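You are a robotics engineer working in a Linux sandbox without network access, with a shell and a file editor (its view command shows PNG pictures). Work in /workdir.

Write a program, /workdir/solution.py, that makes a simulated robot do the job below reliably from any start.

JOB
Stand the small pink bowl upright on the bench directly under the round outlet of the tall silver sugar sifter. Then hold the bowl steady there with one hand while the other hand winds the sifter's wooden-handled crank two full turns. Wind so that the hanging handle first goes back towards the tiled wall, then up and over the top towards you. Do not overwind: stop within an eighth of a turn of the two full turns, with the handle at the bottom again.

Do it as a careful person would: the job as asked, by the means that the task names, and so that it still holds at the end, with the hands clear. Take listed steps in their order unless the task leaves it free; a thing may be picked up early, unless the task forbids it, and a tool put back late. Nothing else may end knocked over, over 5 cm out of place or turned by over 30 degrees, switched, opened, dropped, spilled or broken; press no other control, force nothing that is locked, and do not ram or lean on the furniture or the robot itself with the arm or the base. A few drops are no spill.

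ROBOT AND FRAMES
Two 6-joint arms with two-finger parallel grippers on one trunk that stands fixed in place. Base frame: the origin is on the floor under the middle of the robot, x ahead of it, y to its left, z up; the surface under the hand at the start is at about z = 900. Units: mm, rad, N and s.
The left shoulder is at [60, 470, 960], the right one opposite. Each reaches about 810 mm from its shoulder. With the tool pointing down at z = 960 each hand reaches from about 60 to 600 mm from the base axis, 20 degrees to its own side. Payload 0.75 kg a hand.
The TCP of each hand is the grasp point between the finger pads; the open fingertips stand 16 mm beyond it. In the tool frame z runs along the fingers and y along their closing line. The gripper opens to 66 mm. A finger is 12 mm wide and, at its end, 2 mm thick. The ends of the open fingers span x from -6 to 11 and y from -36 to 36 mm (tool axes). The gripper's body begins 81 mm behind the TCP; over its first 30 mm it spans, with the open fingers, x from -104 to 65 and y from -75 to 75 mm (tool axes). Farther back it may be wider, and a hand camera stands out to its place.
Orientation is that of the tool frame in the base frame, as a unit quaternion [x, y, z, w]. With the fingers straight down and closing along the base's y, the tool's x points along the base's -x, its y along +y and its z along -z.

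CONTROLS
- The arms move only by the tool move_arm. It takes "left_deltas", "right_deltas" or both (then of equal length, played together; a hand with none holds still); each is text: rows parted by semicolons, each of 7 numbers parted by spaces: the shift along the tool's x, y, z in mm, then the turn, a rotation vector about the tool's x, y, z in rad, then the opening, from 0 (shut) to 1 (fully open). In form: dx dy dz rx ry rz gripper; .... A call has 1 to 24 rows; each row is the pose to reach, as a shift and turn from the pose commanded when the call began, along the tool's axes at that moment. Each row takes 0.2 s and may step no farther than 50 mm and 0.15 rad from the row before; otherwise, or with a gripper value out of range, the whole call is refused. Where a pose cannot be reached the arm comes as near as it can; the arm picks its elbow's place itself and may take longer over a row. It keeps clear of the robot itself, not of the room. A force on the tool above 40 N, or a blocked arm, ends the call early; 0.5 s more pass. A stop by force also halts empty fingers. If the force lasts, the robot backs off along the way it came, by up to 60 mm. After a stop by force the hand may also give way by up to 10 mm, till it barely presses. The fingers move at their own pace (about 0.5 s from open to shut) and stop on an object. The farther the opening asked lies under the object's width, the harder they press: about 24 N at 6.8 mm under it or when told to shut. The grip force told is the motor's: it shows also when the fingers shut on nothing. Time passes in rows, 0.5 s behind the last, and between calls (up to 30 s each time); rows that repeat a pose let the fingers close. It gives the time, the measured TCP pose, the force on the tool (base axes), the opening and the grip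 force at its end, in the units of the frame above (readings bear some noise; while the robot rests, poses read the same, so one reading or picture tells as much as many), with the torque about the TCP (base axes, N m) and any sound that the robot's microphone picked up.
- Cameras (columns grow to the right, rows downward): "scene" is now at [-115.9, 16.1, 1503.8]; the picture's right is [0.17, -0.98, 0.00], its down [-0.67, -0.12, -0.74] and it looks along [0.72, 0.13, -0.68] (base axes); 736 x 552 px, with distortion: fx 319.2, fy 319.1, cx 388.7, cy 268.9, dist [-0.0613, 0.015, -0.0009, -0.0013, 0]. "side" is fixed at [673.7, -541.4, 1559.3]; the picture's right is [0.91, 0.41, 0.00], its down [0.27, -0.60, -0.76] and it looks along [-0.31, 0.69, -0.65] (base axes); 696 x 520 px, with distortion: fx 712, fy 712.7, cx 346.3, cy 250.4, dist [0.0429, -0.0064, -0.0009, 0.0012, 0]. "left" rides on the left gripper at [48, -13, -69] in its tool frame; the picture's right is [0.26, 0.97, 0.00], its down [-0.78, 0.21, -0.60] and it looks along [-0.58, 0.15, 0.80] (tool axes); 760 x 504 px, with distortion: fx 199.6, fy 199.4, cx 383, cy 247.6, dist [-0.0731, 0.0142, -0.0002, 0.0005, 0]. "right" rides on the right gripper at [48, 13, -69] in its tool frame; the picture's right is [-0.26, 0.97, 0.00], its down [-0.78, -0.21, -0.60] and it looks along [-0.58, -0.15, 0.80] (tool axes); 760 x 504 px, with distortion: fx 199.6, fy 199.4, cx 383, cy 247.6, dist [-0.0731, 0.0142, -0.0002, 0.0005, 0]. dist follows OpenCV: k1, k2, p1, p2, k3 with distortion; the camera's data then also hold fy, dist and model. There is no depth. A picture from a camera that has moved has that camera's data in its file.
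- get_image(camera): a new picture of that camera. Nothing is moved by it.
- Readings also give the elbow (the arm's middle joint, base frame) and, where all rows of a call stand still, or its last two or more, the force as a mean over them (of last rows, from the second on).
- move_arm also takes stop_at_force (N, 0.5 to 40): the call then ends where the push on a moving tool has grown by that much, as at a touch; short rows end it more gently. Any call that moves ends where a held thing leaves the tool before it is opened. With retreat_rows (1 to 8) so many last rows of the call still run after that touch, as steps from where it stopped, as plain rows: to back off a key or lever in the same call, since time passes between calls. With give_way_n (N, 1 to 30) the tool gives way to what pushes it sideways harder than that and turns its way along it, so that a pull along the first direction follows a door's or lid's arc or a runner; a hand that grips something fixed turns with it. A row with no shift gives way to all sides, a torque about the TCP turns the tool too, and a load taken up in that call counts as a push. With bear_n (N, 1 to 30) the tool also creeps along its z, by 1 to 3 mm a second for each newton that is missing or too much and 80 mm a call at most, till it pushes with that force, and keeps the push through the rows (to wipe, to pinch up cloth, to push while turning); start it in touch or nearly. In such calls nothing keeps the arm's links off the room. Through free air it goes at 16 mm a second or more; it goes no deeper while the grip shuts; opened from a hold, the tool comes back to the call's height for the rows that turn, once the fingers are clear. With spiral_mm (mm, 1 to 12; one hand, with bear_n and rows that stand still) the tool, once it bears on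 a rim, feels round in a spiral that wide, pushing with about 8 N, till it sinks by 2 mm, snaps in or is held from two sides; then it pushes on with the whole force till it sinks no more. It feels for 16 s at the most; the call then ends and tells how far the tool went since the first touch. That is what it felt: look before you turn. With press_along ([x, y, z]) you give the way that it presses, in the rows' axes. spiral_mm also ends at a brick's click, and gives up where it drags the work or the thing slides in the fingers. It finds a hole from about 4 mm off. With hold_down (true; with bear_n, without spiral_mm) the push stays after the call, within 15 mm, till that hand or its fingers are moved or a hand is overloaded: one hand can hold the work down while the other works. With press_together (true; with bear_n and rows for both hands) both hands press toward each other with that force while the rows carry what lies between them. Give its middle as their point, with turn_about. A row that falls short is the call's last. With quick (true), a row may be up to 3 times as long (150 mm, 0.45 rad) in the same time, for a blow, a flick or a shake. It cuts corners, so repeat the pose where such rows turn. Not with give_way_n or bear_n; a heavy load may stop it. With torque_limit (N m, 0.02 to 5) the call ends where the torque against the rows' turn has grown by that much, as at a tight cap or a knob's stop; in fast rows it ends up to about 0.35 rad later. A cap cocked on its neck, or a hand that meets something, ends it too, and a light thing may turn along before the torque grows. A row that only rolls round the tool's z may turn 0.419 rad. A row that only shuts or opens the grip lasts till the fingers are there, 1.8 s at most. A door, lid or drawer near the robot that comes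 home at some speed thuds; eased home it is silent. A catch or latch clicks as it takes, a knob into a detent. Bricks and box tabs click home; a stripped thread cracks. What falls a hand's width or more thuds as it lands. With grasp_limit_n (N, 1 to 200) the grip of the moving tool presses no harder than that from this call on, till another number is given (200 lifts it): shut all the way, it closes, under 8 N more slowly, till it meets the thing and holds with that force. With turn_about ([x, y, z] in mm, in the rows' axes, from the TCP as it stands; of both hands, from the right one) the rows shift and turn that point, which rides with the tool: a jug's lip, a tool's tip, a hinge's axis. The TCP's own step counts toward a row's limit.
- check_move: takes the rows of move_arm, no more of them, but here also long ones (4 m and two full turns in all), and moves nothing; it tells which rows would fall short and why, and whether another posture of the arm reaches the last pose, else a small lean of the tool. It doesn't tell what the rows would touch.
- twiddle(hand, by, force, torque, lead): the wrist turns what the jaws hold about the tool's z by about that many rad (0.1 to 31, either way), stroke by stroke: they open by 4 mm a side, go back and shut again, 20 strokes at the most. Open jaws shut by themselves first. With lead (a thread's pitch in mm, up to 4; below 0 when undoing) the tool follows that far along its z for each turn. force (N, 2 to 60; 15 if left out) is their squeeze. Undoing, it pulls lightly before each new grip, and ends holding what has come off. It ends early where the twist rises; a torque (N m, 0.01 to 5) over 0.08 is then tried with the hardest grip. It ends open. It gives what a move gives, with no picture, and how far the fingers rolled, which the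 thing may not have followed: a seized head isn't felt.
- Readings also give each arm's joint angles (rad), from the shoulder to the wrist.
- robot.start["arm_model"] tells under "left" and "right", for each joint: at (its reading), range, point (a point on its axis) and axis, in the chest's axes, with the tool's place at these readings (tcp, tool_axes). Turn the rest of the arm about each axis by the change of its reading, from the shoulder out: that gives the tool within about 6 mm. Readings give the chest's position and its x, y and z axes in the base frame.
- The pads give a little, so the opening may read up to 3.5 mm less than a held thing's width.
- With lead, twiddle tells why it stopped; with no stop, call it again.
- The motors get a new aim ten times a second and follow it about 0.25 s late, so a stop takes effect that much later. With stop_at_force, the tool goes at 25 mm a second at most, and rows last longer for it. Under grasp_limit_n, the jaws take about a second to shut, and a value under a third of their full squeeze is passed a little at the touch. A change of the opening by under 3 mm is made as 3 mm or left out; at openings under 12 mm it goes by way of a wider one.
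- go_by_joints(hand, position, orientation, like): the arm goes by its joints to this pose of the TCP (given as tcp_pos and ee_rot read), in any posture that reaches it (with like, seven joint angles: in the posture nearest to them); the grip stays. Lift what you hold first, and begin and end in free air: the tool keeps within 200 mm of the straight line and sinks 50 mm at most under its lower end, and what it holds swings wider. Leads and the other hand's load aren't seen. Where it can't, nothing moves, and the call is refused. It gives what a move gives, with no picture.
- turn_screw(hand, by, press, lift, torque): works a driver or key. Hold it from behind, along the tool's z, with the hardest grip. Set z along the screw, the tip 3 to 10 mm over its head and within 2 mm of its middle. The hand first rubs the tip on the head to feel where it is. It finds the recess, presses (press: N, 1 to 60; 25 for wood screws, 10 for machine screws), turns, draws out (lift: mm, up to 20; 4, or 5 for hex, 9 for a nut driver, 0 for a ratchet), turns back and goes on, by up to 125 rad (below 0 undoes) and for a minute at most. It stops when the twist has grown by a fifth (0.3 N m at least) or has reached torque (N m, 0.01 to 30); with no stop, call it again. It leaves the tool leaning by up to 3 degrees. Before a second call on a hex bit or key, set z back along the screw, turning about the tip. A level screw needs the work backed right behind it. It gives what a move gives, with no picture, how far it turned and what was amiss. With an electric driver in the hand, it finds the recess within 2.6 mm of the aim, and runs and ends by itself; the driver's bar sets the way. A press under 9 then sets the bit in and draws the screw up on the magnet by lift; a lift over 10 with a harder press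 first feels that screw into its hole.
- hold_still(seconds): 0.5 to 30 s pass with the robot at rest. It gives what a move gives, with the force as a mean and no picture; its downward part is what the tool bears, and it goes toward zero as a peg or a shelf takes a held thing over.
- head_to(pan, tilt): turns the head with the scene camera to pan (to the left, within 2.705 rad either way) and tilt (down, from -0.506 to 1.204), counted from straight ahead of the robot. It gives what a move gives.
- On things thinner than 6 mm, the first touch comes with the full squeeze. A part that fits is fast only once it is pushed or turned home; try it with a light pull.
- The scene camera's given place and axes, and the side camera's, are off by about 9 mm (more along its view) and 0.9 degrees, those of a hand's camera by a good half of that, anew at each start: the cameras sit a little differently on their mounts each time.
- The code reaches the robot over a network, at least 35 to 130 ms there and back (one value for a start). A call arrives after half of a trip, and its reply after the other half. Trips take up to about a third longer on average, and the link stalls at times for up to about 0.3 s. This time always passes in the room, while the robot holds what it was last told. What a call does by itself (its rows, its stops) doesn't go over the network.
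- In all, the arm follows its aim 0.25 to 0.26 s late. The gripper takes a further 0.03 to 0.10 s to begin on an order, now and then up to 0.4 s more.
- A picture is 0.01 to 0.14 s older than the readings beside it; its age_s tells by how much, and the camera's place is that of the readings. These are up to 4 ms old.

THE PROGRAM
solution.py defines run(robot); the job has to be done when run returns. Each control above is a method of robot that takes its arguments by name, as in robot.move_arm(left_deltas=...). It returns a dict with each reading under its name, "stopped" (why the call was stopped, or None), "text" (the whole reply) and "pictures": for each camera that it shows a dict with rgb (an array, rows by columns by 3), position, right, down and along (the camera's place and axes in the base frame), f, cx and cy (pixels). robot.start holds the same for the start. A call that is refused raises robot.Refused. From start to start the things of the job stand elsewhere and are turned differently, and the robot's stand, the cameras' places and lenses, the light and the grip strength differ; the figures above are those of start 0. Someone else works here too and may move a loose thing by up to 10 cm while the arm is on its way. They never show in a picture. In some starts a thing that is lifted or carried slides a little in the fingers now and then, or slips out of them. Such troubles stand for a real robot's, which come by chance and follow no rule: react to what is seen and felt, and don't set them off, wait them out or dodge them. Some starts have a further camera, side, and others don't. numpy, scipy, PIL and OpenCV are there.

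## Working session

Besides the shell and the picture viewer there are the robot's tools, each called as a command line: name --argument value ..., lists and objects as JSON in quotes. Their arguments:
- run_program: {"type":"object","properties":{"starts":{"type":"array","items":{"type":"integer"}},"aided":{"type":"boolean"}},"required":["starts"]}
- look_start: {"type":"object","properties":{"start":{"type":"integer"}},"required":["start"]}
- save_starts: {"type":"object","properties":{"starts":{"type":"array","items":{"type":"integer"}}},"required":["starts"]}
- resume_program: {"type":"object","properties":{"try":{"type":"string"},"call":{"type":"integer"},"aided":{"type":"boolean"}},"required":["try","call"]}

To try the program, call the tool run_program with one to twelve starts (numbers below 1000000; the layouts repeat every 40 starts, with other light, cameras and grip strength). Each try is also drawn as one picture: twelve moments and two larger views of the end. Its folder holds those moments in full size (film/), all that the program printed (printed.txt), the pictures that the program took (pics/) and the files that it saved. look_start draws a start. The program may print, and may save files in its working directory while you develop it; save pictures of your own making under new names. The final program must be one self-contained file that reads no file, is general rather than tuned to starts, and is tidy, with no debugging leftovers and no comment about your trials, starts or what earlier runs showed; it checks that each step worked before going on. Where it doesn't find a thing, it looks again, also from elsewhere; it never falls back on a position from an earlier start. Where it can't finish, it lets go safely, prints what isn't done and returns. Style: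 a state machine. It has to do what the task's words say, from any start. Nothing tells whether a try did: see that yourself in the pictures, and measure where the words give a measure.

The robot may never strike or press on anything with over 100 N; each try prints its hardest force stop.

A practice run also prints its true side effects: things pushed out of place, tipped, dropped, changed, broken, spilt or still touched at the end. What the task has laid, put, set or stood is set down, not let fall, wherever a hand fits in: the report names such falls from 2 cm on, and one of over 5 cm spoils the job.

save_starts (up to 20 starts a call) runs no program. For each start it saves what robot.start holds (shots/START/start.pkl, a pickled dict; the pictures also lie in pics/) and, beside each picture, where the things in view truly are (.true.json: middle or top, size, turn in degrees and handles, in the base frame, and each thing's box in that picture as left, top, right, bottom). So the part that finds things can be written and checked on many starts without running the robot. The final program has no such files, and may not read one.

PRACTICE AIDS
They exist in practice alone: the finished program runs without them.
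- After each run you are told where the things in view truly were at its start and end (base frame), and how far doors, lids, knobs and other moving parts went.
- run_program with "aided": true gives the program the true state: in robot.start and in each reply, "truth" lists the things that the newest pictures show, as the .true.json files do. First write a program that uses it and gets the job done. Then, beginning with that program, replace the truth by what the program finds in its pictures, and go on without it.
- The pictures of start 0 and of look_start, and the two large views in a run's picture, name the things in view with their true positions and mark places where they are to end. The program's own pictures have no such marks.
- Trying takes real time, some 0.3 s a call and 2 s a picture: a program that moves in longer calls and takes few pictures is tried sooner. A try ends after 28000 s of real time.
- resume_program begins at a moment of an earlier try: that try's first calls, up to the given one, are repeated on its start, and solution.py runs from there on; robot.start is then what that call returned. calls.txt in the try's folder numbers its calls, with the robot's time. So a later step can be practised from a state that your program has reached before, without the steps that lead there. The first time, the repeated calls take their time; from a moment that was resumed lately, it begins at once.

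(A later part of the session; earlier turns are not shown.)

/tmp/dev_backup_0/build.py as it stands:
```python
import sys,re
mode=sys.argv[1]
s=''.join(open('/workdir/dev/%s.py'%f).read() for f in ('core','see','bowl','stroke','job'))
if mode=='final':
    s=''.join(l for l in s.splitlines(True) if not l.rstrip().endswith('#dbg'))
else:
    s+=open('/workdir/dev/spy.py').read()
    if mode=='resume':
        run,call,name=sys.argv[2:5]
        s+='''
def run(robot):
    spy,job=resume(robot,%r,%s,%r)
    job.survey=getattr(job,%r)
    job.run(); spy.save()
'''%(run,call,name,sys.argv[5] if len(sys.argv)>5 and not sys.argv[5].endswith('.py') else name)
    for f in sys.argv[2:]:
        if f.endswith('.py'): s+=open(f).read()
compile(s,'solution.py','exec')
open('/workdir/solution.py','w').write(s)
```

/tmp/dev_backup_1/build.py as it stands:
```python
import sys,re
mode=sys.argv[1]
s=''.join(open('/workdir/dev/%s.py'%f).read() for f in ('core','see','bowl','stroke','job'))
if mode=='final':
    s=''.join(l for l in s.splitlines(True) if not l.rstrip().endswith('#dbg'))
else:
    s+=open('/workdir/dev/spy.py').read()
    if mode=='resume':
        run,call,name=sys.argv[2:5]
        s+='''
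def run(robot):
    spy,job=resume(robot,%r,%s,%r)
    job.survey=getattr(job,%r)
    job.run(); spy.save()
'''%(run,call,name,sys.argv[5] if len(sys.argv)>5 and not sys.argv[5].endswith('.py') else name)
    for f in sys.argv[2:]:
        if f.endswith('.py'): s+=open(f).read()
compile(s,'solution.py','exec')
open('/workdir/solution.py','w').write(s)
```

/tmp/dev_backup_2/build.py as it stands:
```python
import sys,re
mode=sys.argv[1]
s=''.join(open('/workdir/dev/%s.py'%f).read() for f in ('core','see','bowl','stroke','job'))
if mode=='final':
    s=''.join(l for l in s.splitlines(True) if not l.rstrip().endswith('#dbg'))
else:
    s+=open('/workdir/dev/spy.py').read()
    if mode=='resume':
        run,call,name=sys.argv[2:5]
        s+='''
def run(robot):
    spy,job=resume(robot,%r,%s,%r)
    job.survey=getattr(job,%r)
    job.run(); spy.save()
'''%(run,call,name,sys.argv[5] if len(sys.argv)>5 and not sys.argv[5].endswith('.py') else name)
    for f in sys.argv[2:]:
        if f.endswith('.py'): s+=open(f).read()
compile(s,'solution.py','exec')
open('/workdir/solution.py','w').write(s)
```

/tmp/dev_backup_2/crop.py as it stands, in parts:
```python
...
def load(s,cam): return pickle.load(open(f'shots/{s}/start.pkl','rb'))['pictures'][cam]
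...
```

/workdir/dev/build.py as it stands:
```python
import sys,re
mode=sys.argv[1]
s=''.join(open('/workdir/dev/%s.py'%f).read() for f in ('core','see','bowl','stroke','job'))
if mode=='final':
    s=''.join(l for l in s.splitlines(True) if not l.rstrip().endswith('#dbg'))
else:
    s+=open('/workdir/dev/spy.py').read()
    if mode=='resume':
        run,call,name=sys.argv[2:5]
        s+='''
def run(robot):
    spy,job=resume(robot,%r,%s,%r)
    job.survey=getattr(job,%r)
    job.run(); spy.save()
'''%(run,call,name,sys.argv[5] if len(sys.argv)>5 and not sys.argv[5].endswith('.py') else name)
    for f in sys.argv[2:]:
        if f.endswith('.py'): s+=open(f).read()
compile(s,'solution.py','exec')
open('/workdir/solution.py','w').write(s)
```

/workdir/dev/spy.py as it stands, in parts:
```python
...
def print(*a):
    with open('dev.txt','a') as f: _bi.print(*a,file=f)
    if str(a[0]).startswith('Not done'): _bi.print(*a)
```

```bash
cd /workdir && cat dev/job.py
```

```text
class Job:
    """The job as a state machine: each state is a method that returns the next one."""

    REST = {"left": np.array([0.64, -0.49, 1.96, -0.1, 1.06, -2.8]),
            "right": np.array([0.37, -0.3, 2.43, -0.28, -0.6, 1.79])}
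    GAZES = [(0.08, 0.65), (-0.15, 0.75), (0.3, 0.75)]
    GATE = np.array([-125.0, -20.0, 0.0])
    LIFT = 12.0
    TURNS = 720.0
    DRIVE = 4.5
    CAGE = 31.0

    def __init__(self, robot):
        self.rig = Rig(robot)
        self.left, self.right = self.rig.left, self.rig.right
        self.left_eye, self.right_eye = Eye(self.left), Eye(self.right)
        self.bowl = self.hold = self.stroke = self.problem = None
        self.dip, self.homing, self.gripping = 60, False, None
        self.angle, self.laps, self.phase, self.stalls = 0.0, 0.0, 0.0, 0

    def run(self):
        state, visits = self.survey, {}
        while state:
            stage = (state, self.angle // 90)
            visits[stage] = visits.get(stage, 0) + 1
            if visits[stage] > (20 if state == self.wind else 9):
                state = self.give_up("no success in the step " + state.__name__)
            note_state(self, state)  #dbg
            try:
                state = state()
            except self.rig.robot.Refused as refusal:
                state = None if state == self.let_go else self.give_up("a move was refused: %s" % refusal)
        if self.problem:
            print("Not done: %s. The crank has gone %.0f of %.0f degrees." % (self.problem, self.angle, self.TURNS))

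    def give_up(self, problem):
        self.problem = problem
        return self.let_go

    def overviews(self):
        for pan, tilt in self.GAZES:
            self.rig.call("head_to", pan=pan, tilt=tilt)
            yield View(self.rig.call("get_image", camera="scene")["pictures"]["scene"])

    def see_bowl(self, view, spots, least=0.22):
        """Look for the bowl at these spots and note where it is."""
        foot, axes, clearness, pink = search_bowl(view, spots)
        note_bowl(self, view, foot, axes, clearness, pink)  #dbg
        if clearness < least or pink < 0.35:
            return False
        self.bowl = foot + (axes[:, 2] - UP) * BOWL_HEIGHT
        return True

    def watch(self, reach):
        """Take a picture with the left hand. Returns how far the bowl is from where it was thought, or None."""
        view, before = self.left_eye.look(), self.bowl
        self.left_eye.sight(self.angle, 1)
        spots = bench_grid((-reach, reach), (-reach, reach), reach / 30) + before - BENCH * UP
        return np.linalg.norm(self.bowl - before) if self.see_bowl(view, spots) else None

    @property
    def miss(self):
        """The level shift that would bring the bowl right under the outlet."""
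        return (self.left_eye.seen - self.bowl) * [1, 1, 0]

    def survey(self):
        """Take the hands out of the head's view and find the sifter."""
        for arm in (self.left, self.right):
            arm.swing(self.REST[arm.side])
        for view in self.overviews():
            spot, clearness = search_sifter(view)
            print("scene sifter", spot, clearness)  #dbg
            if clearness > 0.3:
                self.left_eye.expect(spot, 11)
                return self.find_bowl
        return self.give_up("the sifter was not found")

    def find_bowl(self):
        """Look for the bowl with the head, then at it and the sifter with the left hand."""
        self.left.swing(self.REST["left"])
        spot = self.left_eye.spot
        spots = bench_grid((spot[0] - 420, spot[0] + 60), (spot[1] - 280, spot[1] + 320), 5.0)
        found = any(self.see_bowl(view, spots) for view in self.overviews())
        self.left.settle(*rim_pose(self.left, spot + [-240, 90, 140], 25), 10, 30)
        view = self.left_eye.look()
        self.left_eye.sight(self.angle, 1)
        if self.see_bowl(view, spots, 0.3) or found:
            return self.take_bowl
        return self.find_bowl

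    def take_bowl(self):
        """Come down on the rim in stages, looking again at each, and pinch it."""
        arm, spot = self.left, self.left_eye.spot
        offset = (self.bowl - spot)[:2]
        along = np.clip(offset @ self.GATE[:2] / (self.GATE @ self.GATE), 0, 1)
        self.homing = np.linalg.norm(offset - along * self.GATE[:2]) < 25
        if self.homing:
            self.dip = choose_dip(arm, np.linspace(self.bowl, spot, 4), spot, (36, 39, 42, 45), 8)
        else:
            self.dip = choose_dip(arm, np.linspace(self.bowl, spot + self.GATE, 4), spot, range(35, 61, 5), 20)
        print("dip", self.dip, "homing", self.homing)  #dbg
        if self.dip is None:
            return self.give_up("the bowl or its place is out of reach")
        arm.opening = 30
        for back, reach in ((100, 150), (42, 120), (0, 60)):
            position, frame = rim_pose(arm, self.bowl, self.dip)
            if not arm.settle(position - back * frame[:, 2], frame, 2 + back / 20, 10 + back / 5):
                return self.back_off
            moved = self.watch(reach)
            if moved is None:
                return self.back_off
            if moved > 12 + 0.2 * back:
                self.withdraw()
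                return self.take_bowl
        position, frame = rim_pose(arm, self.bowl, self.dip)
        if np.linalg.norm(position - arm.position) > 2.5:
            arm.settle(position, frame, 1.5)
        arm.grip(0, 20)
        return self.carry_bowl if arm.gap < 12 else self.back_off

    def withdraw(self):
        """Open the left hand and draw it out of the bowl."""
        arm = self.left
        if arm.opening == 0:
            arm.grip(30)
        position, frame = arm.position, arm.frame
        if position[2] < BENCH + BOWL_HEIGHT + 45:
            arm.line(position - 60 * frame[:, 2], frame, 12)
            arm.go(arm.goal)

    def back_off(self):
        """After a mishap: get clear of the bowl and look for it anew."""
        self.withdraw()
        if self.watch(150) is not None:
            return self.take_bowl
        self.left.line(self.left.position + [-60, 20, 60], self.left.frame)
        return self.find_bowl

    def carry_bowl(self):
        """Carry the bowl just above the bench, to the gate before the sifter or from there under the outlet."""
        arm, eye = self.left, self.left_eye
        shift = self.LIFT * UP
        for _ in range(10):
            place = arm.position + shift
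            if not arm.settle(place, rim_pose(arm, self.bowl + shift, self.dip)[1], 3, 12):
                return self.back_off
            self.bowl = self.bowl + shift
            moved = self.watch(30)
            if moved is None or moved > 15:
                break
            rest = self.miss + (0 if self.homing else self.GATE)
            if np.linalg.norm(rest) < (3 if self.homing else 10):
                break
            shift = rest * min(1, 80 / np.linalg.norm(rest)) + (place - arm.position) * UP
        drop = np.clip(self.bowl[2] - eye.seen[2], self.LIFT - 8, self.LIFT + 6)
        if not arm.settle(arm.position - (drop - 1) * UP, arm.forward(arm.goal)[1], 2, 4):
            return self.back_off
        self.bowl = self.bowl - drop * UP
        return self.check_bowl

    def check_bowl(self):
        """Let the bowl stand by itself and see where it is."""
        self.left.grip(30)
        if self.watch(40) is None:
            return self.back_off
        print("miss", self.miss)  #dbg
        if np.linalg.norm(self.miss) < 14:
            return self.hold_bowl
        self.withdraw()
        return self.take_bowl

    def hold_bowl(self):
        """Pinch the rim of the standing bowl lightly, and slide it the last bit of the way."""
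        arm = self.left
        arm.grip(0, 10)
        for nudges in range(4):
            moved, self.hold = self.watch(30), arm.gap
            print("miss", self.miss)  #dbg
            if moved is None or moved > 15 or not 1 < self.hold < 14:
                break
            if np.linalg.norm(self.miss) < 5 + 2 * nudges:
                return self.face_crank
            arm.settle(arm.position + self.miss, arm.forward(arm.goal)[1], 2, 4)
            self.bowl = self.bowl + self.miss
        return self.back_off

    def face_crank(self):
        """Bring the open right hand to the plane beside the handle's end, and get its bearings."""
        arm, eye = self.right, self.right_eye
        if self.stroke is None:
            eye.expect(self.left_eye.spot, 7)
            self.stroke = Stroke(arm, eye.spot)
            arm.grip(50)
            arm.swing(self.stroke.posture(self.phase, 1.2))
            eye.look()
            eye.sight(self.angle, 2)
        return self.find_crank

    def see_crank(self, guess, reach=24):
        """Take a picture with the right hand and note the crank's angle, if it shows near the guess."""
        eye, angles, angle = self.right_eye, guess + np.arange(-reach, reach + 1), np.inf
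        eye.look()
        for _ in range(3):
            best = angles[eye.crank_scores(angles).argmax()]
            if angle is None or abs(best - angle) < 5:
                break
            angle = eye.sight(best, 4)
        self.stroke = Stroke(self.right, eye.spot, self.stroke.elbow)
        note_crank(self, angle)  #dbg
        if angle is None or eye.crank_scores([angle])[0] < 0.27:
            return False
        self.angle = angle
        return True

    def circle_to(self, phase):
        """Move the right hand round beside the handle's end."""
        for self.phase in np.linspace(self.phase, phase, int(abs(phase - self.phase) / 40) + 2)[1:]:
            self.right.swing(self.stroke.posture(self.phase, 1))

    def find_crank(self):
        """From beside the handle's end: see how far the crank has gone, from other places if need be."""
        for phase in (None, self.angle - self.laps, 30, -60):
            if phase is not None:
                self.circle_to(phase)
            if self.see_crank(self.angle, 30 if phase is None else 150):
                break
        else:
            return self.give_up("the crank was not found")
        if self.angle > self.TURNS - 15:
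            return self.let_go
        print("overlap %.1f" % self.stroke.overlap)  #dbg
        if self.stroke.beyond and self.stroke.spare(self.stroke.spot + AXLE + HUB_END * LEFT) < 8:
            return self.give_up("the far side of the crank's circle is out of reach, and so is its hub")
        if self.angle - self.laps > self.stroke.TOP - 20:
            for q in self.stroke.flip(self.phase, 1):
                self.right.swing(q)
            self.laps, self.phase = self.laps + 360, self.phase - 360
        if not self.holding():
            return self.check_bowl
        return self.turn_hub if self.too_far() else self.take_handle

    def too_far(self):
        """Whether the handle is at or in the part of its circle that the fingertips don't reach."""
        ahead, beyond = self.angle - self.laps - self.stroke.far, self.stroke.beyond
        return beyond > 0 and -beyond - 32 < ahead < beyond - 3 * self.stalls

    def holding(self):
        return abs(self.left.gap - self.hold) < 3

    def take_handle(self):
        """Slide the open right hand on to the handle from its end."""
        arm = self.right
        if abs(self.angle - self.laps - self.phase) > 15:
            self.circle_to(self.angle - self.laps)
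        self.stroke, self.phase = Stroke(arm, self.right_eye.spot), self.angle - self.laps
        arm.swing(self.stroke.posture(self.phase, 0.8))
        arm.level()
        if not self.see_crank(self.angle, 12):
            return self.find_crank
        self.phase, self.gripping, self.stalls = self.angle - self.laps, "handle", 0
        if not all(arm.go(self.stroke.posture(self.phase, aside)) for aside in (0.4, 0)):
            return self.leave_crank
        return self.wind

    def pinch_handle(self):
        self.right.grip(0, 10)
        return 14 < self.right.gap < 28

    def drive(self, phase):
        """Push the handle on to this phase. False if the hand was stopped."""
        arm, self.phase = self.right, phase
        if phase > 0:
            arm.park()
        q = self.stroke.lifting(phase, arm.goal[1] if phase > 0 else 0)
        went = arm.go(q, self.DRIVE * self.stroke.push(q, phase))
        if arm.way[1] == 1:
            arm.learn()
        return went

    def wind(self):
        """One step round. The handle rides loosely between the fingers where a pad can push it, else pinched."""
        arm, stroke = self.right, self.stroke
        end = min(stroke.TOP, self.TURNS + 6 - self.laps)
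        if stroke.beyond and self.phase < stroke.far:
            end = min(end, stroke.far - stroke.beyond - 8)
        if self.phase > end - 3 or not self.holding():
            return self.leave_crank
        stride = 20 if stroke.overlap < 15 and 45 < self.phase < 150 else 33
        phases = np.linspace(self.phase, end, 2 * int((end - self.phase) / stride) + 3)[1:3]
        loose = all(abs(stroke.share(stroke.posture(a), a)) > (0.62 if a < -60 else 0.74) for a in phases)
        if not loose and self.phase + self.laps - self.angle > 5 and self.phase < end - 15:
            return self.reseat
        if loose and arm.opening != self.CAGE:
            arm.grip(self.CAGE)
        if not loose and arm.opening and not self.pinch_handle():
            return self.leave_crank
        went = all(self.drive(phase) for phase in phases)
        reached = stroke.angle_of(arm.position, self.phase) + self.laps
        if not self.see_crank(reached - 3):
            if not self.pinch_handle():
                return self.leave_crank
            self.angle = reached
        note_wind(self)  #dbg
        apart = np.linalg.norm(np.cross(LEFT, self.stroke.point(self.angle - self.laps) - arm.position))
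        return self.wind if went and apart < 24 else self.leave_crank

    def reseat(self):
        """A pinched handle rolls deeper into the hand as it turns: take it anew, near the fingertips."""
        self.phase = self.angle - self.laps - 3
        self.right.grip(self.CAGE + 5)
        return self.wind if self.right.go(self.stroke.posture(self.phase)) else self.leave_crank

    def turn_hub(self):
        """One stroke with the crank pinched by its hub, while the handle passes out of reach."""
        arm, stroke, before = self.right, self.stroke, self.angle
        ahead = self.angle - self.laps - stroke.far
        tilt, depth = np.clip(ahead - 30, -18, 0), np.interp(ahead, [-10, 10], [3, 1])
        if not self.gripping:
            arm.swing(stroke.at_hub(tilt, 1))
        self.gripping = "hub"
        went = arm.swing(stroke.at_hub(tilt - 6, 0.25)) and arm.go(stroke.at_hub(tilt, 0.18))
        arm.level()
        went = went and arm.go(stroke.at_hub(tilt, 0, depth)) and arm.grip(0, 200) and 16 < arm.gap < 28
        print("   hub gap %.1f force %.0f" % (arm.gap, self.rig.now["right_gripper_force"]))  #dbg
        if went:
            went = all(arm.go(stroke.at_hub(step, 0, depth)) for step in np.linspace(tilt, 20, 5)[1:])
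            self.angle += 0.7 * (20 - tilt)
        arm.grip(46)
        if not (went and arm.go(stroke.at_hub(20, 0.25)) and self.see_crank(self.angle)):
            return self.leave_crank
        self.stalls += ahead > 15 and self.angle - before < 5
        return self.turn_hub if self.too_far() and self.holding() else self.leave_crank

    def slide_off(self):
        arm = self.right
        arm.grip(50)
        if self.gripping == "hub":
            self.phase = self.angle - self.laps
            path = [self.stroke.at_hub(15, aside) for aside in (0.3, 1)]
        else:
            self.phase = self.stroke.angle_of(arm.position, self.phase)
            path = [self.stroke.posture(self.phase, aside) for aside in (0.15, 0.5)]
        for q in path + [self.stroke.posture(self.phase, 1)]:
            arm.swing(q)
        self.gripping = None

    def leave_crank(self):
        """Open the right hand and slide it off along the crank's axis."""
        self.slide_off()
        return self.find_crank

    def let_go(self):
        """Take both hands clear, and see that the bowl stands where it should."""
        if self.gripping:
            self.slide_off()
        if self.stroke:
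            self.right.swing(self.REST["right"])
        self.withdraw()
        if not self.problem and (self.watch(40) is None or np.linalg.norm(self.miss) > 20):
            self.problem = "the bowl has not stayed under the outlet"
        self.left.line(self.left.position + [-80, 40, 50], self.left.frame)


def run(robot):
    robot = spy = Spy(robot)  #dbg
    Job(robot).run()
    spy.save()  #dbg
```

```bash
cd /workdir && cat dev/see.py dev/spy.py dev/st.py
```

```text
class View:
    """A picture, freed of its distortion, with maps of its edges by direction."""

    WAYS = 12

    def __init__(self, picture):
        rgb, self.focal = picture["rgb"], picture["f"]
        self.position = np.array(picture["position"], float)
        self.axes = Rotation.from_matrix(
            np.array([picture[k] for k in ("right", "down", "along")]).T).as_matrix()
        lens = np.array([[self.focal, 0, picture["cx"]],
                         [0, picture.get("fy", self.focal), picture["cy"]], [0, 0, 1]])
        self.size = np.array(rgb.shape[1::-1]) + 60
        ideal = np.array([[self.focal, 0, self.size[0] / 2], [0, self.focal, self.size[1] / 2], [0, 0, 1]])
        maps = cv2.initUndistortRectifyMap(lens, np.array(picture.get("dist", [0.0] * 5)), None, ideal,
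                                           tuple(int(n) for n in self.size), cv2.CV_32FC1)
        self.rgb = cv2.remap(rgb.astype(np.float32), *maps, cv2.INTER_LINEAR, borderMode=cv2.BORDER_REPLICATE)
        self.seen = cv2.remap(np.ones(rgb.shape[:2], np.uint8), *maps, cv2.INTER_NEAREST) > 0
        self.seen[[0, -1]] = self.seen[:, [0, -1]] = False
        self.white = np.percentile(self.rgb[self.seen].mean(1), 85)
        self.log = cv2.GaussianBlur(np.log(self.rgb + 0.12 * self.white), (0, 0), 0.9)
        black = cv2.GaussianBlur(self.rgb.max(2), (0, 0), 1.5) < 0.22 * self.white
        self.dark = cv2.dilate(black.astype(np.uint8), np.ones((5, 5))) > 0

    def project(self, points):
        local = (points - self.position) @ self.axes
        return local[..., :2] / np.maximum(local[..., 2:], 5) * self.focal + self.size / 2

    def lookup(self, image, pixels, layer=None):
        u, v = np.moveaxis(np.clip(np.rint(pixels), 0, self.size - 1).astype(int), -1, 0)
        return image[v, u] if layer is None else image[layer, v, u]

    def directions(self, ends):
        """Which map of edges goes with each piece of a line, given by the pixels of its ends."""
        way = ends[..., 1, :] - ends[..., 0, :]
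        return np.rint(np.arctan2(way[..., 0], -way[..., 1]) / np.pi * self.WAYS).astype(int) % self.WAYS

    def edges(self, image, hidden=None):
        """For each direction of a normal, how clearly an edge lies at each pixel (0 to 1)."""
        gx, gy = (cv2.Sobel(image, -1, *order, scale=0.125) for order in ((1, 0), (0, 1)))
        xx, xy, yy = (gx * gx).sum(2), (gx * gy).sum(2), (gy * gy).sum(2)
        floor = 0.02 ** 2 + 0.8 * cv2.GaussianBlur(xx + yy, (0, 0), 2.5)
        unknown = ~self.seen if hidden is None else ~self.seen | hidden
        layers = []
        for a in np.arange(self.WAYS) * np.pi / self.WAYS:
            c, s = np.float32([np.cos(a), np.sin(a)])
            across = c * c * xx + 2 * c * s * xy + s * s * yy
            layer = np.maximum(across - 5 * (xx + yy - across), 0) / (0.5 * (xx + yy) + floor)
            layers.append(np.where(unknown, np.float32(0.15), np.minimum(layer, 1)))
        return layers


def fit(view, layers, outline, place, count, blurs=(4, 3, 2, 1.5, 1, 0.7, 0.5, 0.5), tries=6000):
    """Fit a model's edges to a picture by drawing its parameters ever more narrowly.

    The `count` parameters are in units of their expected spread. outline(x) gives the edges in
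    sight, as short pieces, and place(pieces, x) puts these where the parameters x say.
    Returns the best parameters, the mean clearness of the edges there and the covariance that is left.
    """
    random = np.random.default_rng(0)
    best, spread, kept = np.zeros(count), 1.3 * np.eye(count), np.zeros((1, count))
    for blur in blurs:
        pieces = outline(best)
        ends = view.project(place(pieces, best))
        if len(ends) < 20:
            return best, 0.0, np.eye(count)
        pixels, layer = ends.mean(1), view.directions(ends)
        slopes = np.stack([view.project(place(pieces, best + 0.1 * step)).mean(1) - pixels
                           for step in np.eye(count)]).astype(np.float32) * 10
        maps = np.stack([cv2.GaussianBlur(m, (0, 0), blur) for m in layers])
        drawn = kept[random.integers(len(kept), size=tries)] + random.normal(size=(tries, count)) @ spread
        drawn[:len(kept)] = kept
        shift = (drawn - best).astype(np.float32)
        u, v = (np.clip(shift @ slopes[..., k] + np.float32(pixels[:, k] + 0.5), 0, view.size[k] - 1)
                .astype(np.int32) for k in (0, 1))
        clearness = maps[layer, v, u].mean(1)
        order = np.argsort(0.004 / (1 + 0.4 * blur) * (drawn ** 2).sum(1) - clearness)
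        kept, best = drawn[order[:40]], drawn[order[0]]
        spread = 0.55 * np.linalg.cholesky(np.cov(kept.T) + 1e-6 * np.eye(count)).T
    normals = (ends[:, 1] - ends[:, 0]) @ [[0, 1], [-1, 0]]
    effects = (slopes * normals).sum(2) / (np.linalg.norm(normals, axis=1) + 1e-6)
    knowledge = (effects * maps[layer, v[order[0]], u[order[0]]]) @ effects.T / 30
    return kept[:10].mean(0), float(clearness[order[0]]), np.linalg.inv(np.eye(count) + knowledge)


def chain(corners, step):
    """A line through corners, cut into short pieces."""
    points = [p for a, b in zip(corners[:-1], corners[1:])
              for p in np.linspace(a, b, int(np.linalg.norm(np.subtract(b, a)) / step) + 2)[:-1]]
    points = np.array(points + [corners[-1]], float)
    return np.stack([points[:-1], points[1:]], 1)


FINGER_EDGE = [[16.9, 11.8, -16.0], [10.7, -0.4, 14.0], [0.0, 0.0, 14.0], [-8.0, 0.0, -26.0]]


def camera_offset(view, position, frame, gap):
    """How far (tool axes) a hand's camera sits from its stated place, by where it sees the fingers."""
    edge = chain(FINGER_EDGE, 1.5) + [0, gap / 2, 0]
    pieces = np.vstack([edge, edge * [1, -1, 1]])
    shade = np.minimum(view.rgb.max(2, keepdims=True) / view.white, 0.5).repeat(3, 2)
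    layers = view.edges(cv2.GaussianBlur(0.5 * shade, (0, 0), 0.9))
    x, clearness, _ = fit(view, layers, lambda x: pieces, lambda p, x: position + (p - 4.5 * x) @ frame.T, 3,
                          blurs=(6, 4, 3, 2, 1.5, 1, 0.7, 0.5), tries=3000)
    return 4.5 * x if clearness > 0.5 else np.zeros(3)


class Solid:
    """A convex body: the edges that it shows to an eye, and the points that it hides."""

    def __init__(self, points, step=4.0):
        hull = ConvexHull(points)
        self.normals, self.offsets = hull.equations[:, :3], hull.equations[:, 3]
        pieces, faces = [], []
        for face, (corners, beside) in enumerate(zip(hull.simplices, hull.neighbors)):
            for k, other in enumerate(beside):
                if other > face and self.normals[face] @ self.normals[other] < 0.9999:
                    pieces.append(chain(points[np.delete(corners, k)], step))
                    faces += [(face, other)] * len(pieces[-1])
        self.pieces, self.faces = np.vstack(pieces), np.array(faces)
        self.sharp = (self.normals[self.faces[:, 0]] * self.normals[self.faces[:, 1]]).sum(1) < 0.5

    def edges(self, eye):
        facing = (self.normals @ eye + self.offsets > 0)[self.faces].sum(1)
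        return self.pieces[(facing == 1) | (self.sharp & (facing == 2))]

    def hides(self, eye, points):
        start, rate = self.normals @ eye + self.offsets + 0.3, (points - eye) @ self.normals.T + 1e-9
        enter = np.where(rate < 0, -start / rate, 0).max(1)
        leave = np.where(rate > 0, -start / rate, 1).min(1)
        return enter < np.minimum(leave, 1)


RING = np.array([[np.cos(a), np.sin(a)] for a in np.arange(48) * np.pi / 24])


def turned(*profile, step=4.0):
    """An upright round body from (radius, height) pairs."""
    return Solid(np.array([[*(r * p), z] for r, z in profile for p in RING]), step)


def peg(radius, y0, y1, z, step):
    return Solid(np.array([[radius * c, y, z + radius * s] for y in (y0, y1) for c, s in RING[::2]]), step)


def block(xs, ys, zs):
    return Solid(np.array([[x, y, z] for x in xs for y in ys for z in zs], float))


# The sifter about the spot on the bench under its outlet, the crank about its axle, the bowl about its foot.
AXLE = np.array([0.0, 0.0, 200.0])
CRANK_RADIUS, HANDLE_END, HUB_END = 85.0, -127.0, -67.4
SIFTER = [turned((49.4, 225), (62, 330)), turned((51.7, 166), (51.7, 225)),
          block((50, 144), (-16, 16), (187, 212)), block((112, 144), (-16, 16), (11, 187)),
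          block((93.5, 198.6), (-78, 78), (0, 11))]
CRANK = [peg(11.8, HANDLE_END, -64, -CRANK_RADIUS, 1.5), peg(10, HUB_END, -52, 0, 3.0),
         block((-7, 7), (-63, -57), (-CRANK_RADIUS, 0))]
BOWL_RADIUS, BOWL_HEIGHT = 41.1, 56.0
BOWL = [turned((24.6, 0), (33.0, 9), (37.7, 21.4), (BOWL_RADIUS, BOWL_HEIGHT - 1), step=2.0)]


def outline(view, bodies, poses, first=0):
    """The edges in sight of each body (a list of solids) from the first on, in that body's own frame."""
    found = []
    for body, (axes, origin) in zip(bodies[first:], poses[first:]):
        pieces = np.vstack([solid.edges((view.position - origin) @ axes) for solid in body])
        points = pieces.mean(1) @ axes.T + origin
        shown = view.lookup(view.seen, view.project(points))
        for other, (other_axes, other_origin) in zip(bodies, poses):
            for solid in other:
                shown &= ~solid.hides((view.position - other_origin) @ other_axes,
                                      (points - other_origin) @ other_axes)
        found.append(pieces[shown])
    return found


def placed(pieces, poses):
    return np.vstack([part @ axes.T + origin for part, (axes, origin) in zip(pieces, poses)])


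def match(view, layers, bodies, poses, count, **options):
    """Fit bodies whose poses are poses(x) to a picture."""
    return fit(view, layers, lambda x: outline(view, bodies, poses(x)),
               lambda pieces, x: placed(pieces, poses(x)), count, **options)


def sifter_poses(spot, angle, tilt=np.eye(3)):
    """Poses of the sifter and its crank."""
    return [(tilt, spot), (tilt @ turn(-LEFT * np.radians(angle)), spot + tilt @ AXLE)]


def bench_grid(xs, ys, step):
    return np.array([[x, y, BENCH] for x in np.arange(*xs, step) for y in np.arange(*ys, step)])


def search_sifter(view):
    """The spot under the outlet from a picture of the whole bench, and how clear the match is."""
    layers = view.edges(view.log, view.dark)
    maps = np.stack([cv2.GaussianBlur(m, (0, 0), 1.5) for m in layers])
    shifts = np.vstack([bench_grid((-60, 60), (-60, 60), 5.0) + (z - BENCH) * UP for z in (-16, 0, 16)])
    found = []
    for middle in bench_grid((520, 800), (-300, 350), 120.0):
        poses = sifter_poses(middle, 0)
        pieces = placed(outline(view, [SIFTER, CRANK], poses), poses)[::2]
        scores = view.lookup(maps, view.project(pieces.mean(1) + shifts[:, None]),
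                             view.directions(view.project(pieces))).mean(1)
        found.append((scores.max(), middle + shifts[scores.argmax()]))
    fits = []
    for _, spot in sorted(found, key=lambda f: -f[0])[:3]:
        def poses(x):
            return sifter_poses(spot + x[:3] * [12, 6, 10], 0, turn(x[3:] * 0.012))
        x, clearness, _ = match(view, layers, [SIFTER, CRANK], poses, 6, blurs=(2, 1.5, 1, 0.7, 0.5), tries=2500)
        fits.append((clearness, poses(x)[0][1]))
    clearness, spot = max(fits, key=lambda f: f[0])
    return spot, clearness


def bowl_layers(view):
    """Edge maps that favour the bowl's outline, and how pink each pixel is beside the bench's wood."""
    log = np.log(cv2.GaussianBlur(view.rgb, (0, 0), 1.0) + 2)
    pixels = view.project(bench_grid((330, 760), (-300, 400), 6.0))
    samples = view.lookup(log, pixels)[view.lookup(view.seen & ~view.dark, pixels)]
    low, high = np.percentile(samples[:, 1], [45, 85])
    wood = np.median(samples[(samples[:, 1] >= low) & (samples[:, 1] <= high)], 0)
    red, green, blue = np.moveaxis(log - wood, 2, 0)
    tint = red - green - 0.25 * (red - blue)
    pink = np.interp(tint, [0.02, 0.08, 0.22, 0.34], [0, 1, 1, -0.5]).astype(np.float32)
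    pink[view.dark | ~view.seen] = np.nan
    return view.edges(np.dstack([view.log, 2 * np.clip(tint, -0.02, 0.14)]), view.dark), pink


def pinkness(view, pink, rims):
    """By how much the picture is pinker just inside these rims than outside them, where they show."""
    ring = np.c_[RING, np.zeros(len(RING))]
    rings = [view.lookup(pink, view.project(rims[:, None] + ring * r)) for r in (36, 22, 56)]
    inner, middle, outer = (np.nansum(r, 1) / (np.isfinite(r).sum(1) + 6) for r in rings)
    return 0.7 * inner + 0.3 * middle - np.maximum(outer, 0)


def search_bowl(view, spots):
    """The foot of the bowl, standing at or near one of the spots; its axes; how clear and how pink it is."""
    layers, pink = bowl_layers(view)
    rims = spots + BOWL_HEIGHT * UP
    scores = pinkness(view, pink, rims)
    order = np.argsort(-scores)[:400]
    ring = np.c_[RING, np.zeros(len(RING))] * BOWL_RADIUS
    ends = view.project(rims[order, None, None] + np.stack([ring, np.roll(ring, 1, 0)], 1))
    maps = np.stack([cv2.GaussianBlur(m, (0, 0), 2.0) for m in layers])
    scores = scores[order] + 2 * view.lookup(maps, ends.mean(2), view.directions(ends)).mean(1)
    return fit_bowl(view, spots[order[scores.argmax()]], np.eye(3), 5, 3, (layers, pink))


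def fit_bowl(view, foot, axes, shift, tilt, prepared=None):
    """Fit the bowl near a pose that is known to `shift` mm and `tilt` degrees."""
    layers, pink = prepared or bowl_layers(view)

    def poses(x):
        leaning = turn(np.radians(tilt) * np.r_[x[3:], 0]) @ axes
        return [(leaning, foot + (axes - leaning)[:, 2] * BOWL_HEIGHT + shift * x[:3])]

    x, clearness, _ = match(view, layers, [BOWL], poses, 5, tries=3000)
    axes, foot = poses(x)[0]
    return foot, axes, clearness, pinkness(view, pink, (foot + axes[:, 2] * BOWL_HEIGHT)[None])[0]


class Eye:
    """A hand's camera.

    From its pictures of the sifter it learns, as a Kalman filter, where the spot under the outlet
    is and by how much the arm's joints are off their readings.
    """

    JOINT_DOUBT = np.radians([1.2, 1.2, 1.5, 4.0, 2.0, 3.0])
    DRIFT = np.diag(np.r_[np.radians([0.1, 0.1, 0.1, 0.3, 0.2, 0.3]), 0.3, 0.3, 0.3] ** 2)
    PLAY = np.diag(np.r_[2.5, 2.5, 2.5, np.radians([0.9, 0.9, 0.9])] ** 2)

    def __init__(self, arm):
        self.arm = arm
        self.offset = camera_offset(View(arm.rig.robot.start["pictures"][arm.side]), *arm.reading, arm.gap)
        self.spot = self.seen = self.doubt = self.view = self.layers = None
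        self.lean = np.eye(3)

    def expect(self, spot, doubt):
        self.spot = self.seen = spot
        self.doubt = np.diag(np.r_[self.JOINT_DOUBT, doubt, doubt, doubt] ** 2)

    def look(self):
        arm = self.arm
        view = View(arm.rig.call("get_image", camera=arm.side)["pictures"][arm.side])
        view.position, view.axes = arm.truly(view.position + arm.reading[1] @ self.offset, view.axes)
        self.view, self.layers = view, view.edges(view.log, view.dark)
        return view

    def sight(self, angle, slack):
        """Fit the sifter in the newest picture, its crank near this angle. The angle found, or None."""
        arm, view, pivot = self.arm, self.view, self.arm.position
        effect = np.c_[-arm.forward(arm.angles)[2], np.eye(6, 3)]
        doubt = self.doubt + self.DRIFT
        expected = effect @ doubt @ effect.T + self.PLAY
        spread = np.linalg.cholesky(expected)

        def poses(x):
            shift, lean = spread[:3] @ x[:6], turn(spread[3:] @ x[:6])
            return sifter_poses(pivot + lean @ (self.spot + shift - pivot), angle + slack * x[6], lean)

        x, clearness, left = match(view, self.layers, [SIFTER, CRANK], poses, 7,
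                                   blurs=(5, 4, 3, 2.5, 2, 1.5, 1, 0.7, 0.5, 0.5), tries=8000)
        lean, seen = poses(x)[0]
        note_sifter(self, seen, lean, angle + slack * x[6], clearness, spread @ x[:6])  #dbg
        if clearness < 0.33:
            return None
        gain = doubt @ effect.T @ np.linalg.inv(expected)
        change, frame = gain @ spread @ x[:6], arm.frame
        self.doubt = doubt - gain @ (expected - spread @ left[:6, :6] @ spread.T) @ gain.T
        arm.offsets, self.spot = arm.offsets + change[:6], self.spot + change[6:]
        swing = arm.frame @ frame.T
        view.position, self.seen = (arm.position + swing @ (p - pivot) for p in (view.position, seen))
        view.axes, self.lean = swing @ view.axes, swing @ lean
        return angle + slack * x[6]

    def crank_scores(self, angles):
        """How well the crank's edges show in the newest picture at each of these angles."""
        view, scores = self.view, []
        maps = np.stack([cv2.GaussianBlur(m, (0, 0), 1.5) for m in self.layers])
        for angle in angles:
            poses = sifter_poses(self.seen, angle, self.lean)
            ends = view.project(placed(outline(view, [SIFTER, CRANK], poses, 1), poses[1:]))
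            ends = ends[~view.lookup(view.dark, ends.mean(1))]
            scores.append((view.lookup(maps, ends.mean(1), view.directions(ends)).sum() + 2) / (len(ends) + 20))
        return np.array(scores)


import pickle as _pk, os as _os, time as _time
np.set_printoptions(precision=1, suppress=True, linewidth=220)
VERBOSE=False; TRUE={}; SPY=[None]
class Spy:
    """development only: records every reply"""
    def __init__(s, robot):
        s.r=robot; s.start=robot.start; s.Refused=robot.Refused; s.log=[('start',{}, {k:v for k,v in robot.start.items() if k!='pictures'})]
        SPY[0]=s; TRUE.update(things(robot.start)); s.states={}
    def __getattr__(s, name):
        def f(**k):
            r=getattr(s.r,name)(**k); d={a:b for a,b in r.items() if a!='pictures'}
            d['cams']={c:{a:b for a,b in p.items() if a!='rgb'} for c,p in r.get('pictures',{}).items()}
            s.log.append((name,k,d)); TRUE.update(things(r))
            if r.get('stopped'): print('   STOP call',len(s.log)-1,r['stopped'][:150])
            return r
        return f
    def save(s): _pk.dump(s.log,open('log.pkl','wb')); _pk.dump(s.states,open('states.pkl','wb'))
def things(r):
    return {a['name']:a for a in r.get('truth',[]) or []}
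def _n(): return len(SPY[0].log)-1
def _true(name,key): return TRUE.get(name,{}).get(key)
def _paint(view,sets,tag):
    im=np.clip(view.rgb[:,:,::-1]*(200/view.white),0,255).astype(np.uint8)
    f='ov_%03d.jpg'%_n()
    if _os.path.exists(f): im=cv2.imread(f)
    for pts,c in sets:
        for u,v in view.project(pts.mean(1)): cv2.circle(im,(int(round(u)),int(round(v))),1,c,-1)
    cv2.imwrite(f,im)
def _plain(o): return {k:v for k,v in o.__dict__.items() if k not in ('rig','arm','left','right','left_eye','right_eye','stroke','hand','eye','eyes','view','layers') and not callable(v)}
def note_state(job,state):
    if state.__name__!='wind': print('== %s  call %d t=%.0f'%(state.__name__,_n(),job.rig.now['time_s']))
    import copy
    SPY[0].states[(_n(),state.__name__)]=copy.deepcopy({k:(None if o is None else _plain(o)) for k,o in (('job',job),('left',job.left),('right',job.right),('left_eye',job.left_eye),('right_eye',job.right_eye),('stroke',job.stroke))})
    SPY[0].save()
def note_sifter(eye,seen,lean,angle,clearness,z):
    if clearness==0: return
    S=_true('sugar sifter stand','top'); view=eye.view
    poses=sifter_poses(seen,angle,lean); pts=placed(outline(view,[SIFTER,CRANK],poses),poses); _paint(view,[(pts,(0,255,0))],'s')
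    SPY[0].states[(_n(),'sifterview')]=dict(position=view.position,axes=view.axes,prior=eye.spot,found=seen,lean=lean,angle=angle,true=_true('sugar sifter crank','now'))
    eye.note='%s z %s %s clear %.2f n %d spot %s'%(eye.arm.side[0],np.round(z[:3]),np.degrees(z[3:]),clearness,len(pts),np.round(eye.spot if S is None else eye.spot-np.array(S)))
    if eye.arm.side=='left': print('  %d'%_n(),eye.note)
def note_crank(job,angle):
    eye=job.right_eye
    print('  %d'%_n(),getattr(eye,'note',''),'angle',None if angle is None else '%.0f score %.2f'%(angle,eye.crank_scores([angle])[0]),'(true %s)'%_true('sugar sifter crank','now'))
def note_bowl(job,view,foot,axes,clearness,pink):
    B=_true('small bowl','centre'); poses=[(axes,foot)]; _paint(view,[(placed(outline(view,[BOWL],poses),poses),(255,255,0))],'b')
    c=foot+axes[:,2]*56-28*UP; SPY[0].states[(_n(),'bowlview')]=dict(position=view.position,axes=view.axes,prior=job.bowl,found=c,true=B,tilt=_true('small bowl','tilt'))
    print('  %d bowl %s tilt %.0f clear %.2f pink %.2f | tilt %s err %s | gap %.1f'%(_n(),np.round(c),np.degrees(np.arccos(axes[2,2])),clearness,pink,_true('small bowl','tilt'),None if B is None else np.round(c-np.array(B)),job.left.gap))
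def note_go(arm,a):
    if VERBOSE and arm.side=='right' and a[2]<0.9: print('          go %d goal'%_n(),np.round(arm.goal*1000),'err',np.round((arm.angles-arm.goal)*1000),'lead %.0f bias %.0f way %.0f'%(1000*(a-arm.goal)[1],1000*arm.bias,arm.way[1]),'f',np.round(arm.rig.now['right_force']))
def note_wind(job):
    arm=job.right; p=job.stroke.point(job.angle-job.laps); R=arm.frame; loc=R.T@(p-arm.position); ax=R.T@LEFT; k=-loc[0]/ax[0]
    print('       phase %.0f lag %.0f open %.0f gap %.1f | handle y %.0f side %.1f depth %.1f | f %s q %s'%(job.phase,job.phase+job.laps-job.angle,arm.opening,arm.gap,p[1]-job.stroke.spot[1]+k,loc[1],-(loc[2]+k*ax[2]),np.round(job.rig.now['right_force']),np.round(arm.angles*100)))
def resume(robot, run, call, name):
    """development only: the Job at a moment of an earlier try"""
    log=_pk.load(open('/workdir/runs/%s/log.pkl'%run,'rb'))[:call+1]; now={}
    for n,k,d in log: now.update(d); TRUE.update(things(d))
    now.update({k:v for k,v in robot.start.items() if v is not None and k!='pictures'})
    now['pictures']=_pk.load(open('/workdir/shots/0/start.pkl','rb'))['pictures']; now['arm_model']=log[0][2]['arm_model']
    spy=Spy(robot); spy.start=now; spy.log=list(log); job=Job(spy)
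    st=_pk.load(open('/workdir/runs/%s/states.pkl'%run,'rb'))[(call,name)]
    for k,o in (('job',job),('left',job.left),('right',job.right),('left_eye',job.left_eye),('right_eye',job.right_eye)): o.__dict__.update(st[k])
    if st['stroke'] is not None: job.stroke=Stroke(job.right,st['stroke']['spot']); job.stroke.__dict__.update(st['stroke'])
    return spy,job
import builtins as _bi
def print(*a):
    with open('dev.txt','a') as f: _bi.print(*a,file=f)
    if str(a[0]).startswith('Not done'): _bi.print(*a)
import sys,glob,re,os
short={'survey':'S','find_bowl':'FB','take_bowl':'TB','back_off':'BACK','carry_bowl':'C','check_bowl':'ck','hold_bowl':'H','face_crank':'F','find_crank':'fc','take_handle':'th','reseat':'rs','leave_handle':'lh','leave_crank':'lh','turn_hub':'HUB','let_go':'END'}
for d in sorted(glob.glob('/workdir/runs/%s*'%sys.argv[1]),key=lambda d:int(d.split('start')[1])):
    f=d+'/dev.txt' if os.path.exists(d+'/dev.txt') else d+'/printed.txt'
    out=[]
    for l in open(f):
        m=re.match(r'== (\w+)  call (\d+)',l)
        if m: out.append(short.get(m[1],m[1])+(m[2] if m[1] in('back_off','take_bowl','face_crank','leave_crank') else ''))
        elif 'STOP' in l: out.append('[STOP %s]'%l.split('hand):')[-1][:28].strip())
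        elif 'REFUSED' in l or 'Not done' in l: out.append('[%s]'%l.strip()[:120])
    print(os.path.basename(d),' '.join(out))
```

```bash
cd /workdir && ls && ls shots/0 shots/0/pics && python - <<'E'
import json,glob,numpy as np
for s in range(40):
    f=glob.glob('shots/%d/pics/*scene.true.json'%s)
    if not f: print(s,'none'); continue
    t=json.load(open(f[0])); 
    t=t if isinstance(t,list) else t.get('things',t)
    d={a['name']:a for a in t}
    S=d.get('sugar sifter stand',{}).get('top'); B=d.get('small bowl',{}).get('centre')
    if S is None: print(s,list(d)); continue
    S=np.array(S); ax=S+[0,0,200]
    R=np.array([60,-470,960]); L=np.array([60,470,960])
    hub=ax+[0,-67.4,0]
    print(s,S,B,'R hub %.0f'%np.linalg.norm(hub-R),'L hub %.0f'%np.linalg.norm(hub-L), 'L spot %.0f R spot %.0f'%(np.linalg.norm(S+[0,0,56]-L),np.linalg.norm(S+[0,0,56]-R)))
E
```

```text
dev
pics
runs
shots
solution.py
start0
shots/0:
pics
start.pkl

shots/0/pics:
000_left.json
000_left.png
000_left.true.json
000_right.json
000_right.png
000_right.true.json
000_scene.json
000_scene.png
000_scene.true.json
000_side.json
000_side.png
000_side.true.json
0 [590.  20. 900.] [428.0, -53.0, 928.0] R hub 692 L hub 754 L spot 695 R spot 722
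1 [590.  20. 900.] [436.0, 62.0, 928.0] R hub 692 L hub 754 L spot 695 R spot 722
2 [590. 120. 900.] [320.0, 41.0, 928.0] R hub 757 L hub 689 L spot 635 R spot 793
3 [690.  70. 900.] [605.0, 58.0, 928.0] R hub 800 L hub 797 L spot 746 R spot 830
4 [590. 120. 900.] [412.0, 85.0, 928.0] R hub 757 L hub 689 L spot 635 R spot 793
5 [590.  20. 900.] [491.0, 74.0, 928.0] R hub 692 L hub 754 L spot 695 R spot 722
6 [590.  20. 900.] [329.0, -61.0, 928.0] R hub 692 L hub 754 L spot 695 R spot 722
7 [590.  20. 900.] [337.0, -56.0, 928.0] R hub 692 L hub 754 L spot 695 R spot 722
8 [640. 120. 900.] [380.0, 189.0, 928.0] R hub 793 L hub 728 L spot 677 R spot 827
9 [590.  70. 900.] [312.0, 144.0, 928.0] R hub 724 L hub 720 L spot 664 R spot 757
10 [640.  20. 900.] [391.0, -53.0, 928.0] R hub 731 L hub 790 L spot 734 R spot 759
11 [640.  70. 900.] [404.0, 3.0, 928.0] R hub 761 L hub 758 L spot 705 R spot 792
12 [690. 120. 900.] [500.0, 113.0, 928.0] R hub 830 L hub 769 L spot 721 R spot 863
13 [640. 120. 900.] [479.0, 102.0, 928.0] R hub 793 L hub 728 L spot 677 R spot 827
14 [590.  20. 900.] [383.0, -18.0, 928.0] R hub 692 L hub 754 L spot 695 R spot 722
15 [590.  20. 900.] [490.0, 146.0, 928.0] R hub 692 L hub 754 L spot 695 R spot 722
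16 [590. 120. 900.] [351.0, 135.0, 928.0] R hub 757 L hub 689 L spot 635 R spot 793
17 [640.  70. 900.] [439.0, 63.0, 928.0] R hub 761 L hub 758 L spot 705 R spot 792
18 [640.  70. 900.] [417.0, 18.0, 928.0] R hub 761 L hub 758 L spot 705 R spot 792
19 [640.  70. 900.] [337.0, 113.0, 928.0] R hub 761 L hub 758 L spot 705 R spot 792
20 [690.  70. 900.] [602.0, 29.0, 928.0] R hub 800 L hub 797 L spot 746 R spot 830
21 [590.  70. 900.] [385.0, 102.0, 928.0] R hub 724 L hub 720 L spot 664 R spot 757
22 [640.  70. 900.] [390.0, 88.0, 928.0] R hub 761 L hub 758 L spot 705 R spot 792
23 [690.  70. 900.] [552.0, 70.0, 928.0] R hub 800 L hub 797 L spot 746 R spot 830
24 [690. 120. 900.] [465.0, 100.0, 928.0] R hub 830 L hub 769 L spot 721 R spot 863
25 [590.  20. 900.] [433.0, 66.0, 928.0] R hub 692 L hub 754 L spot 695 R spot 722
26 [640. 120. 900.] [545.0, 70.0, 928.0] R hub 793 L hub 728 L spot 677 R spot 827
27 [640. 120. 900.] [432.0, 100.0, 928.0] R hub 793 L hub 728 L spot 677 R spot 827
28 [590.  70. 900.] [387.0, 56.0, 928.0] R hub 724 L hub 720 L spot 664 R spot 757
29 [590.  20. 900.] [295.0, 86.0, 928.0] R hub 692 L hub 754 L spot 695 R spot 722
30 [640.  70. 900.] [502.0, 109.0, 928.0] R hub 761 L hub 758 L spot 705 R spot 792
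31 [ 640. -130.  900.] [551.0, -87.0, 928.0] R hub 656 L hub 895 L spot 835 R spot 672
32 [640. 120. 900.] [525.0, 46.0, 928.0] R hub 793 L hub 728 L spot 677 R spot 827
33 [690.  70. 900.] [580.0, 74.0, 928.0] R hub 800 L hub 797 L spot 746 R spot 830
34 [640.  20. 900.] [411.0, -20.0, 928.0] R hub 731 L hub 790 L spot 734 R spot 759
35 [640.  70. 900.] [341.0, 69.0, 928.0] R hub 761 L hub 758 L spot 705 R spot 792
36 [640.  20. 900.] [398.0, 13.0, 928.0] R hub 731 L hub 790 L spot 734 R spot 759
37 [690. 120. 900.] [385.0, 156.0, 928.0] R hub 830 L hub 769 L spot 721 R spot 863
38 [640.  70. 900.] [412.0, 75.0, 928.0] R hub 761 L hub 758 L spot 705 R spot 792
39 [590. 120. 900.] [422.0, 44.0, 928.0] R hub 757 L hub 689 L spot 635 R spot 793
```

```bash
cd /workdir && cp -r dev /tmp/dev_backup_3 && python dev/build.py dev && ls runs | tail -8
```

```text
027_start23
028_start3
029_start3
030_start12
030_start20
030_start23
030_start3
030_start33
```

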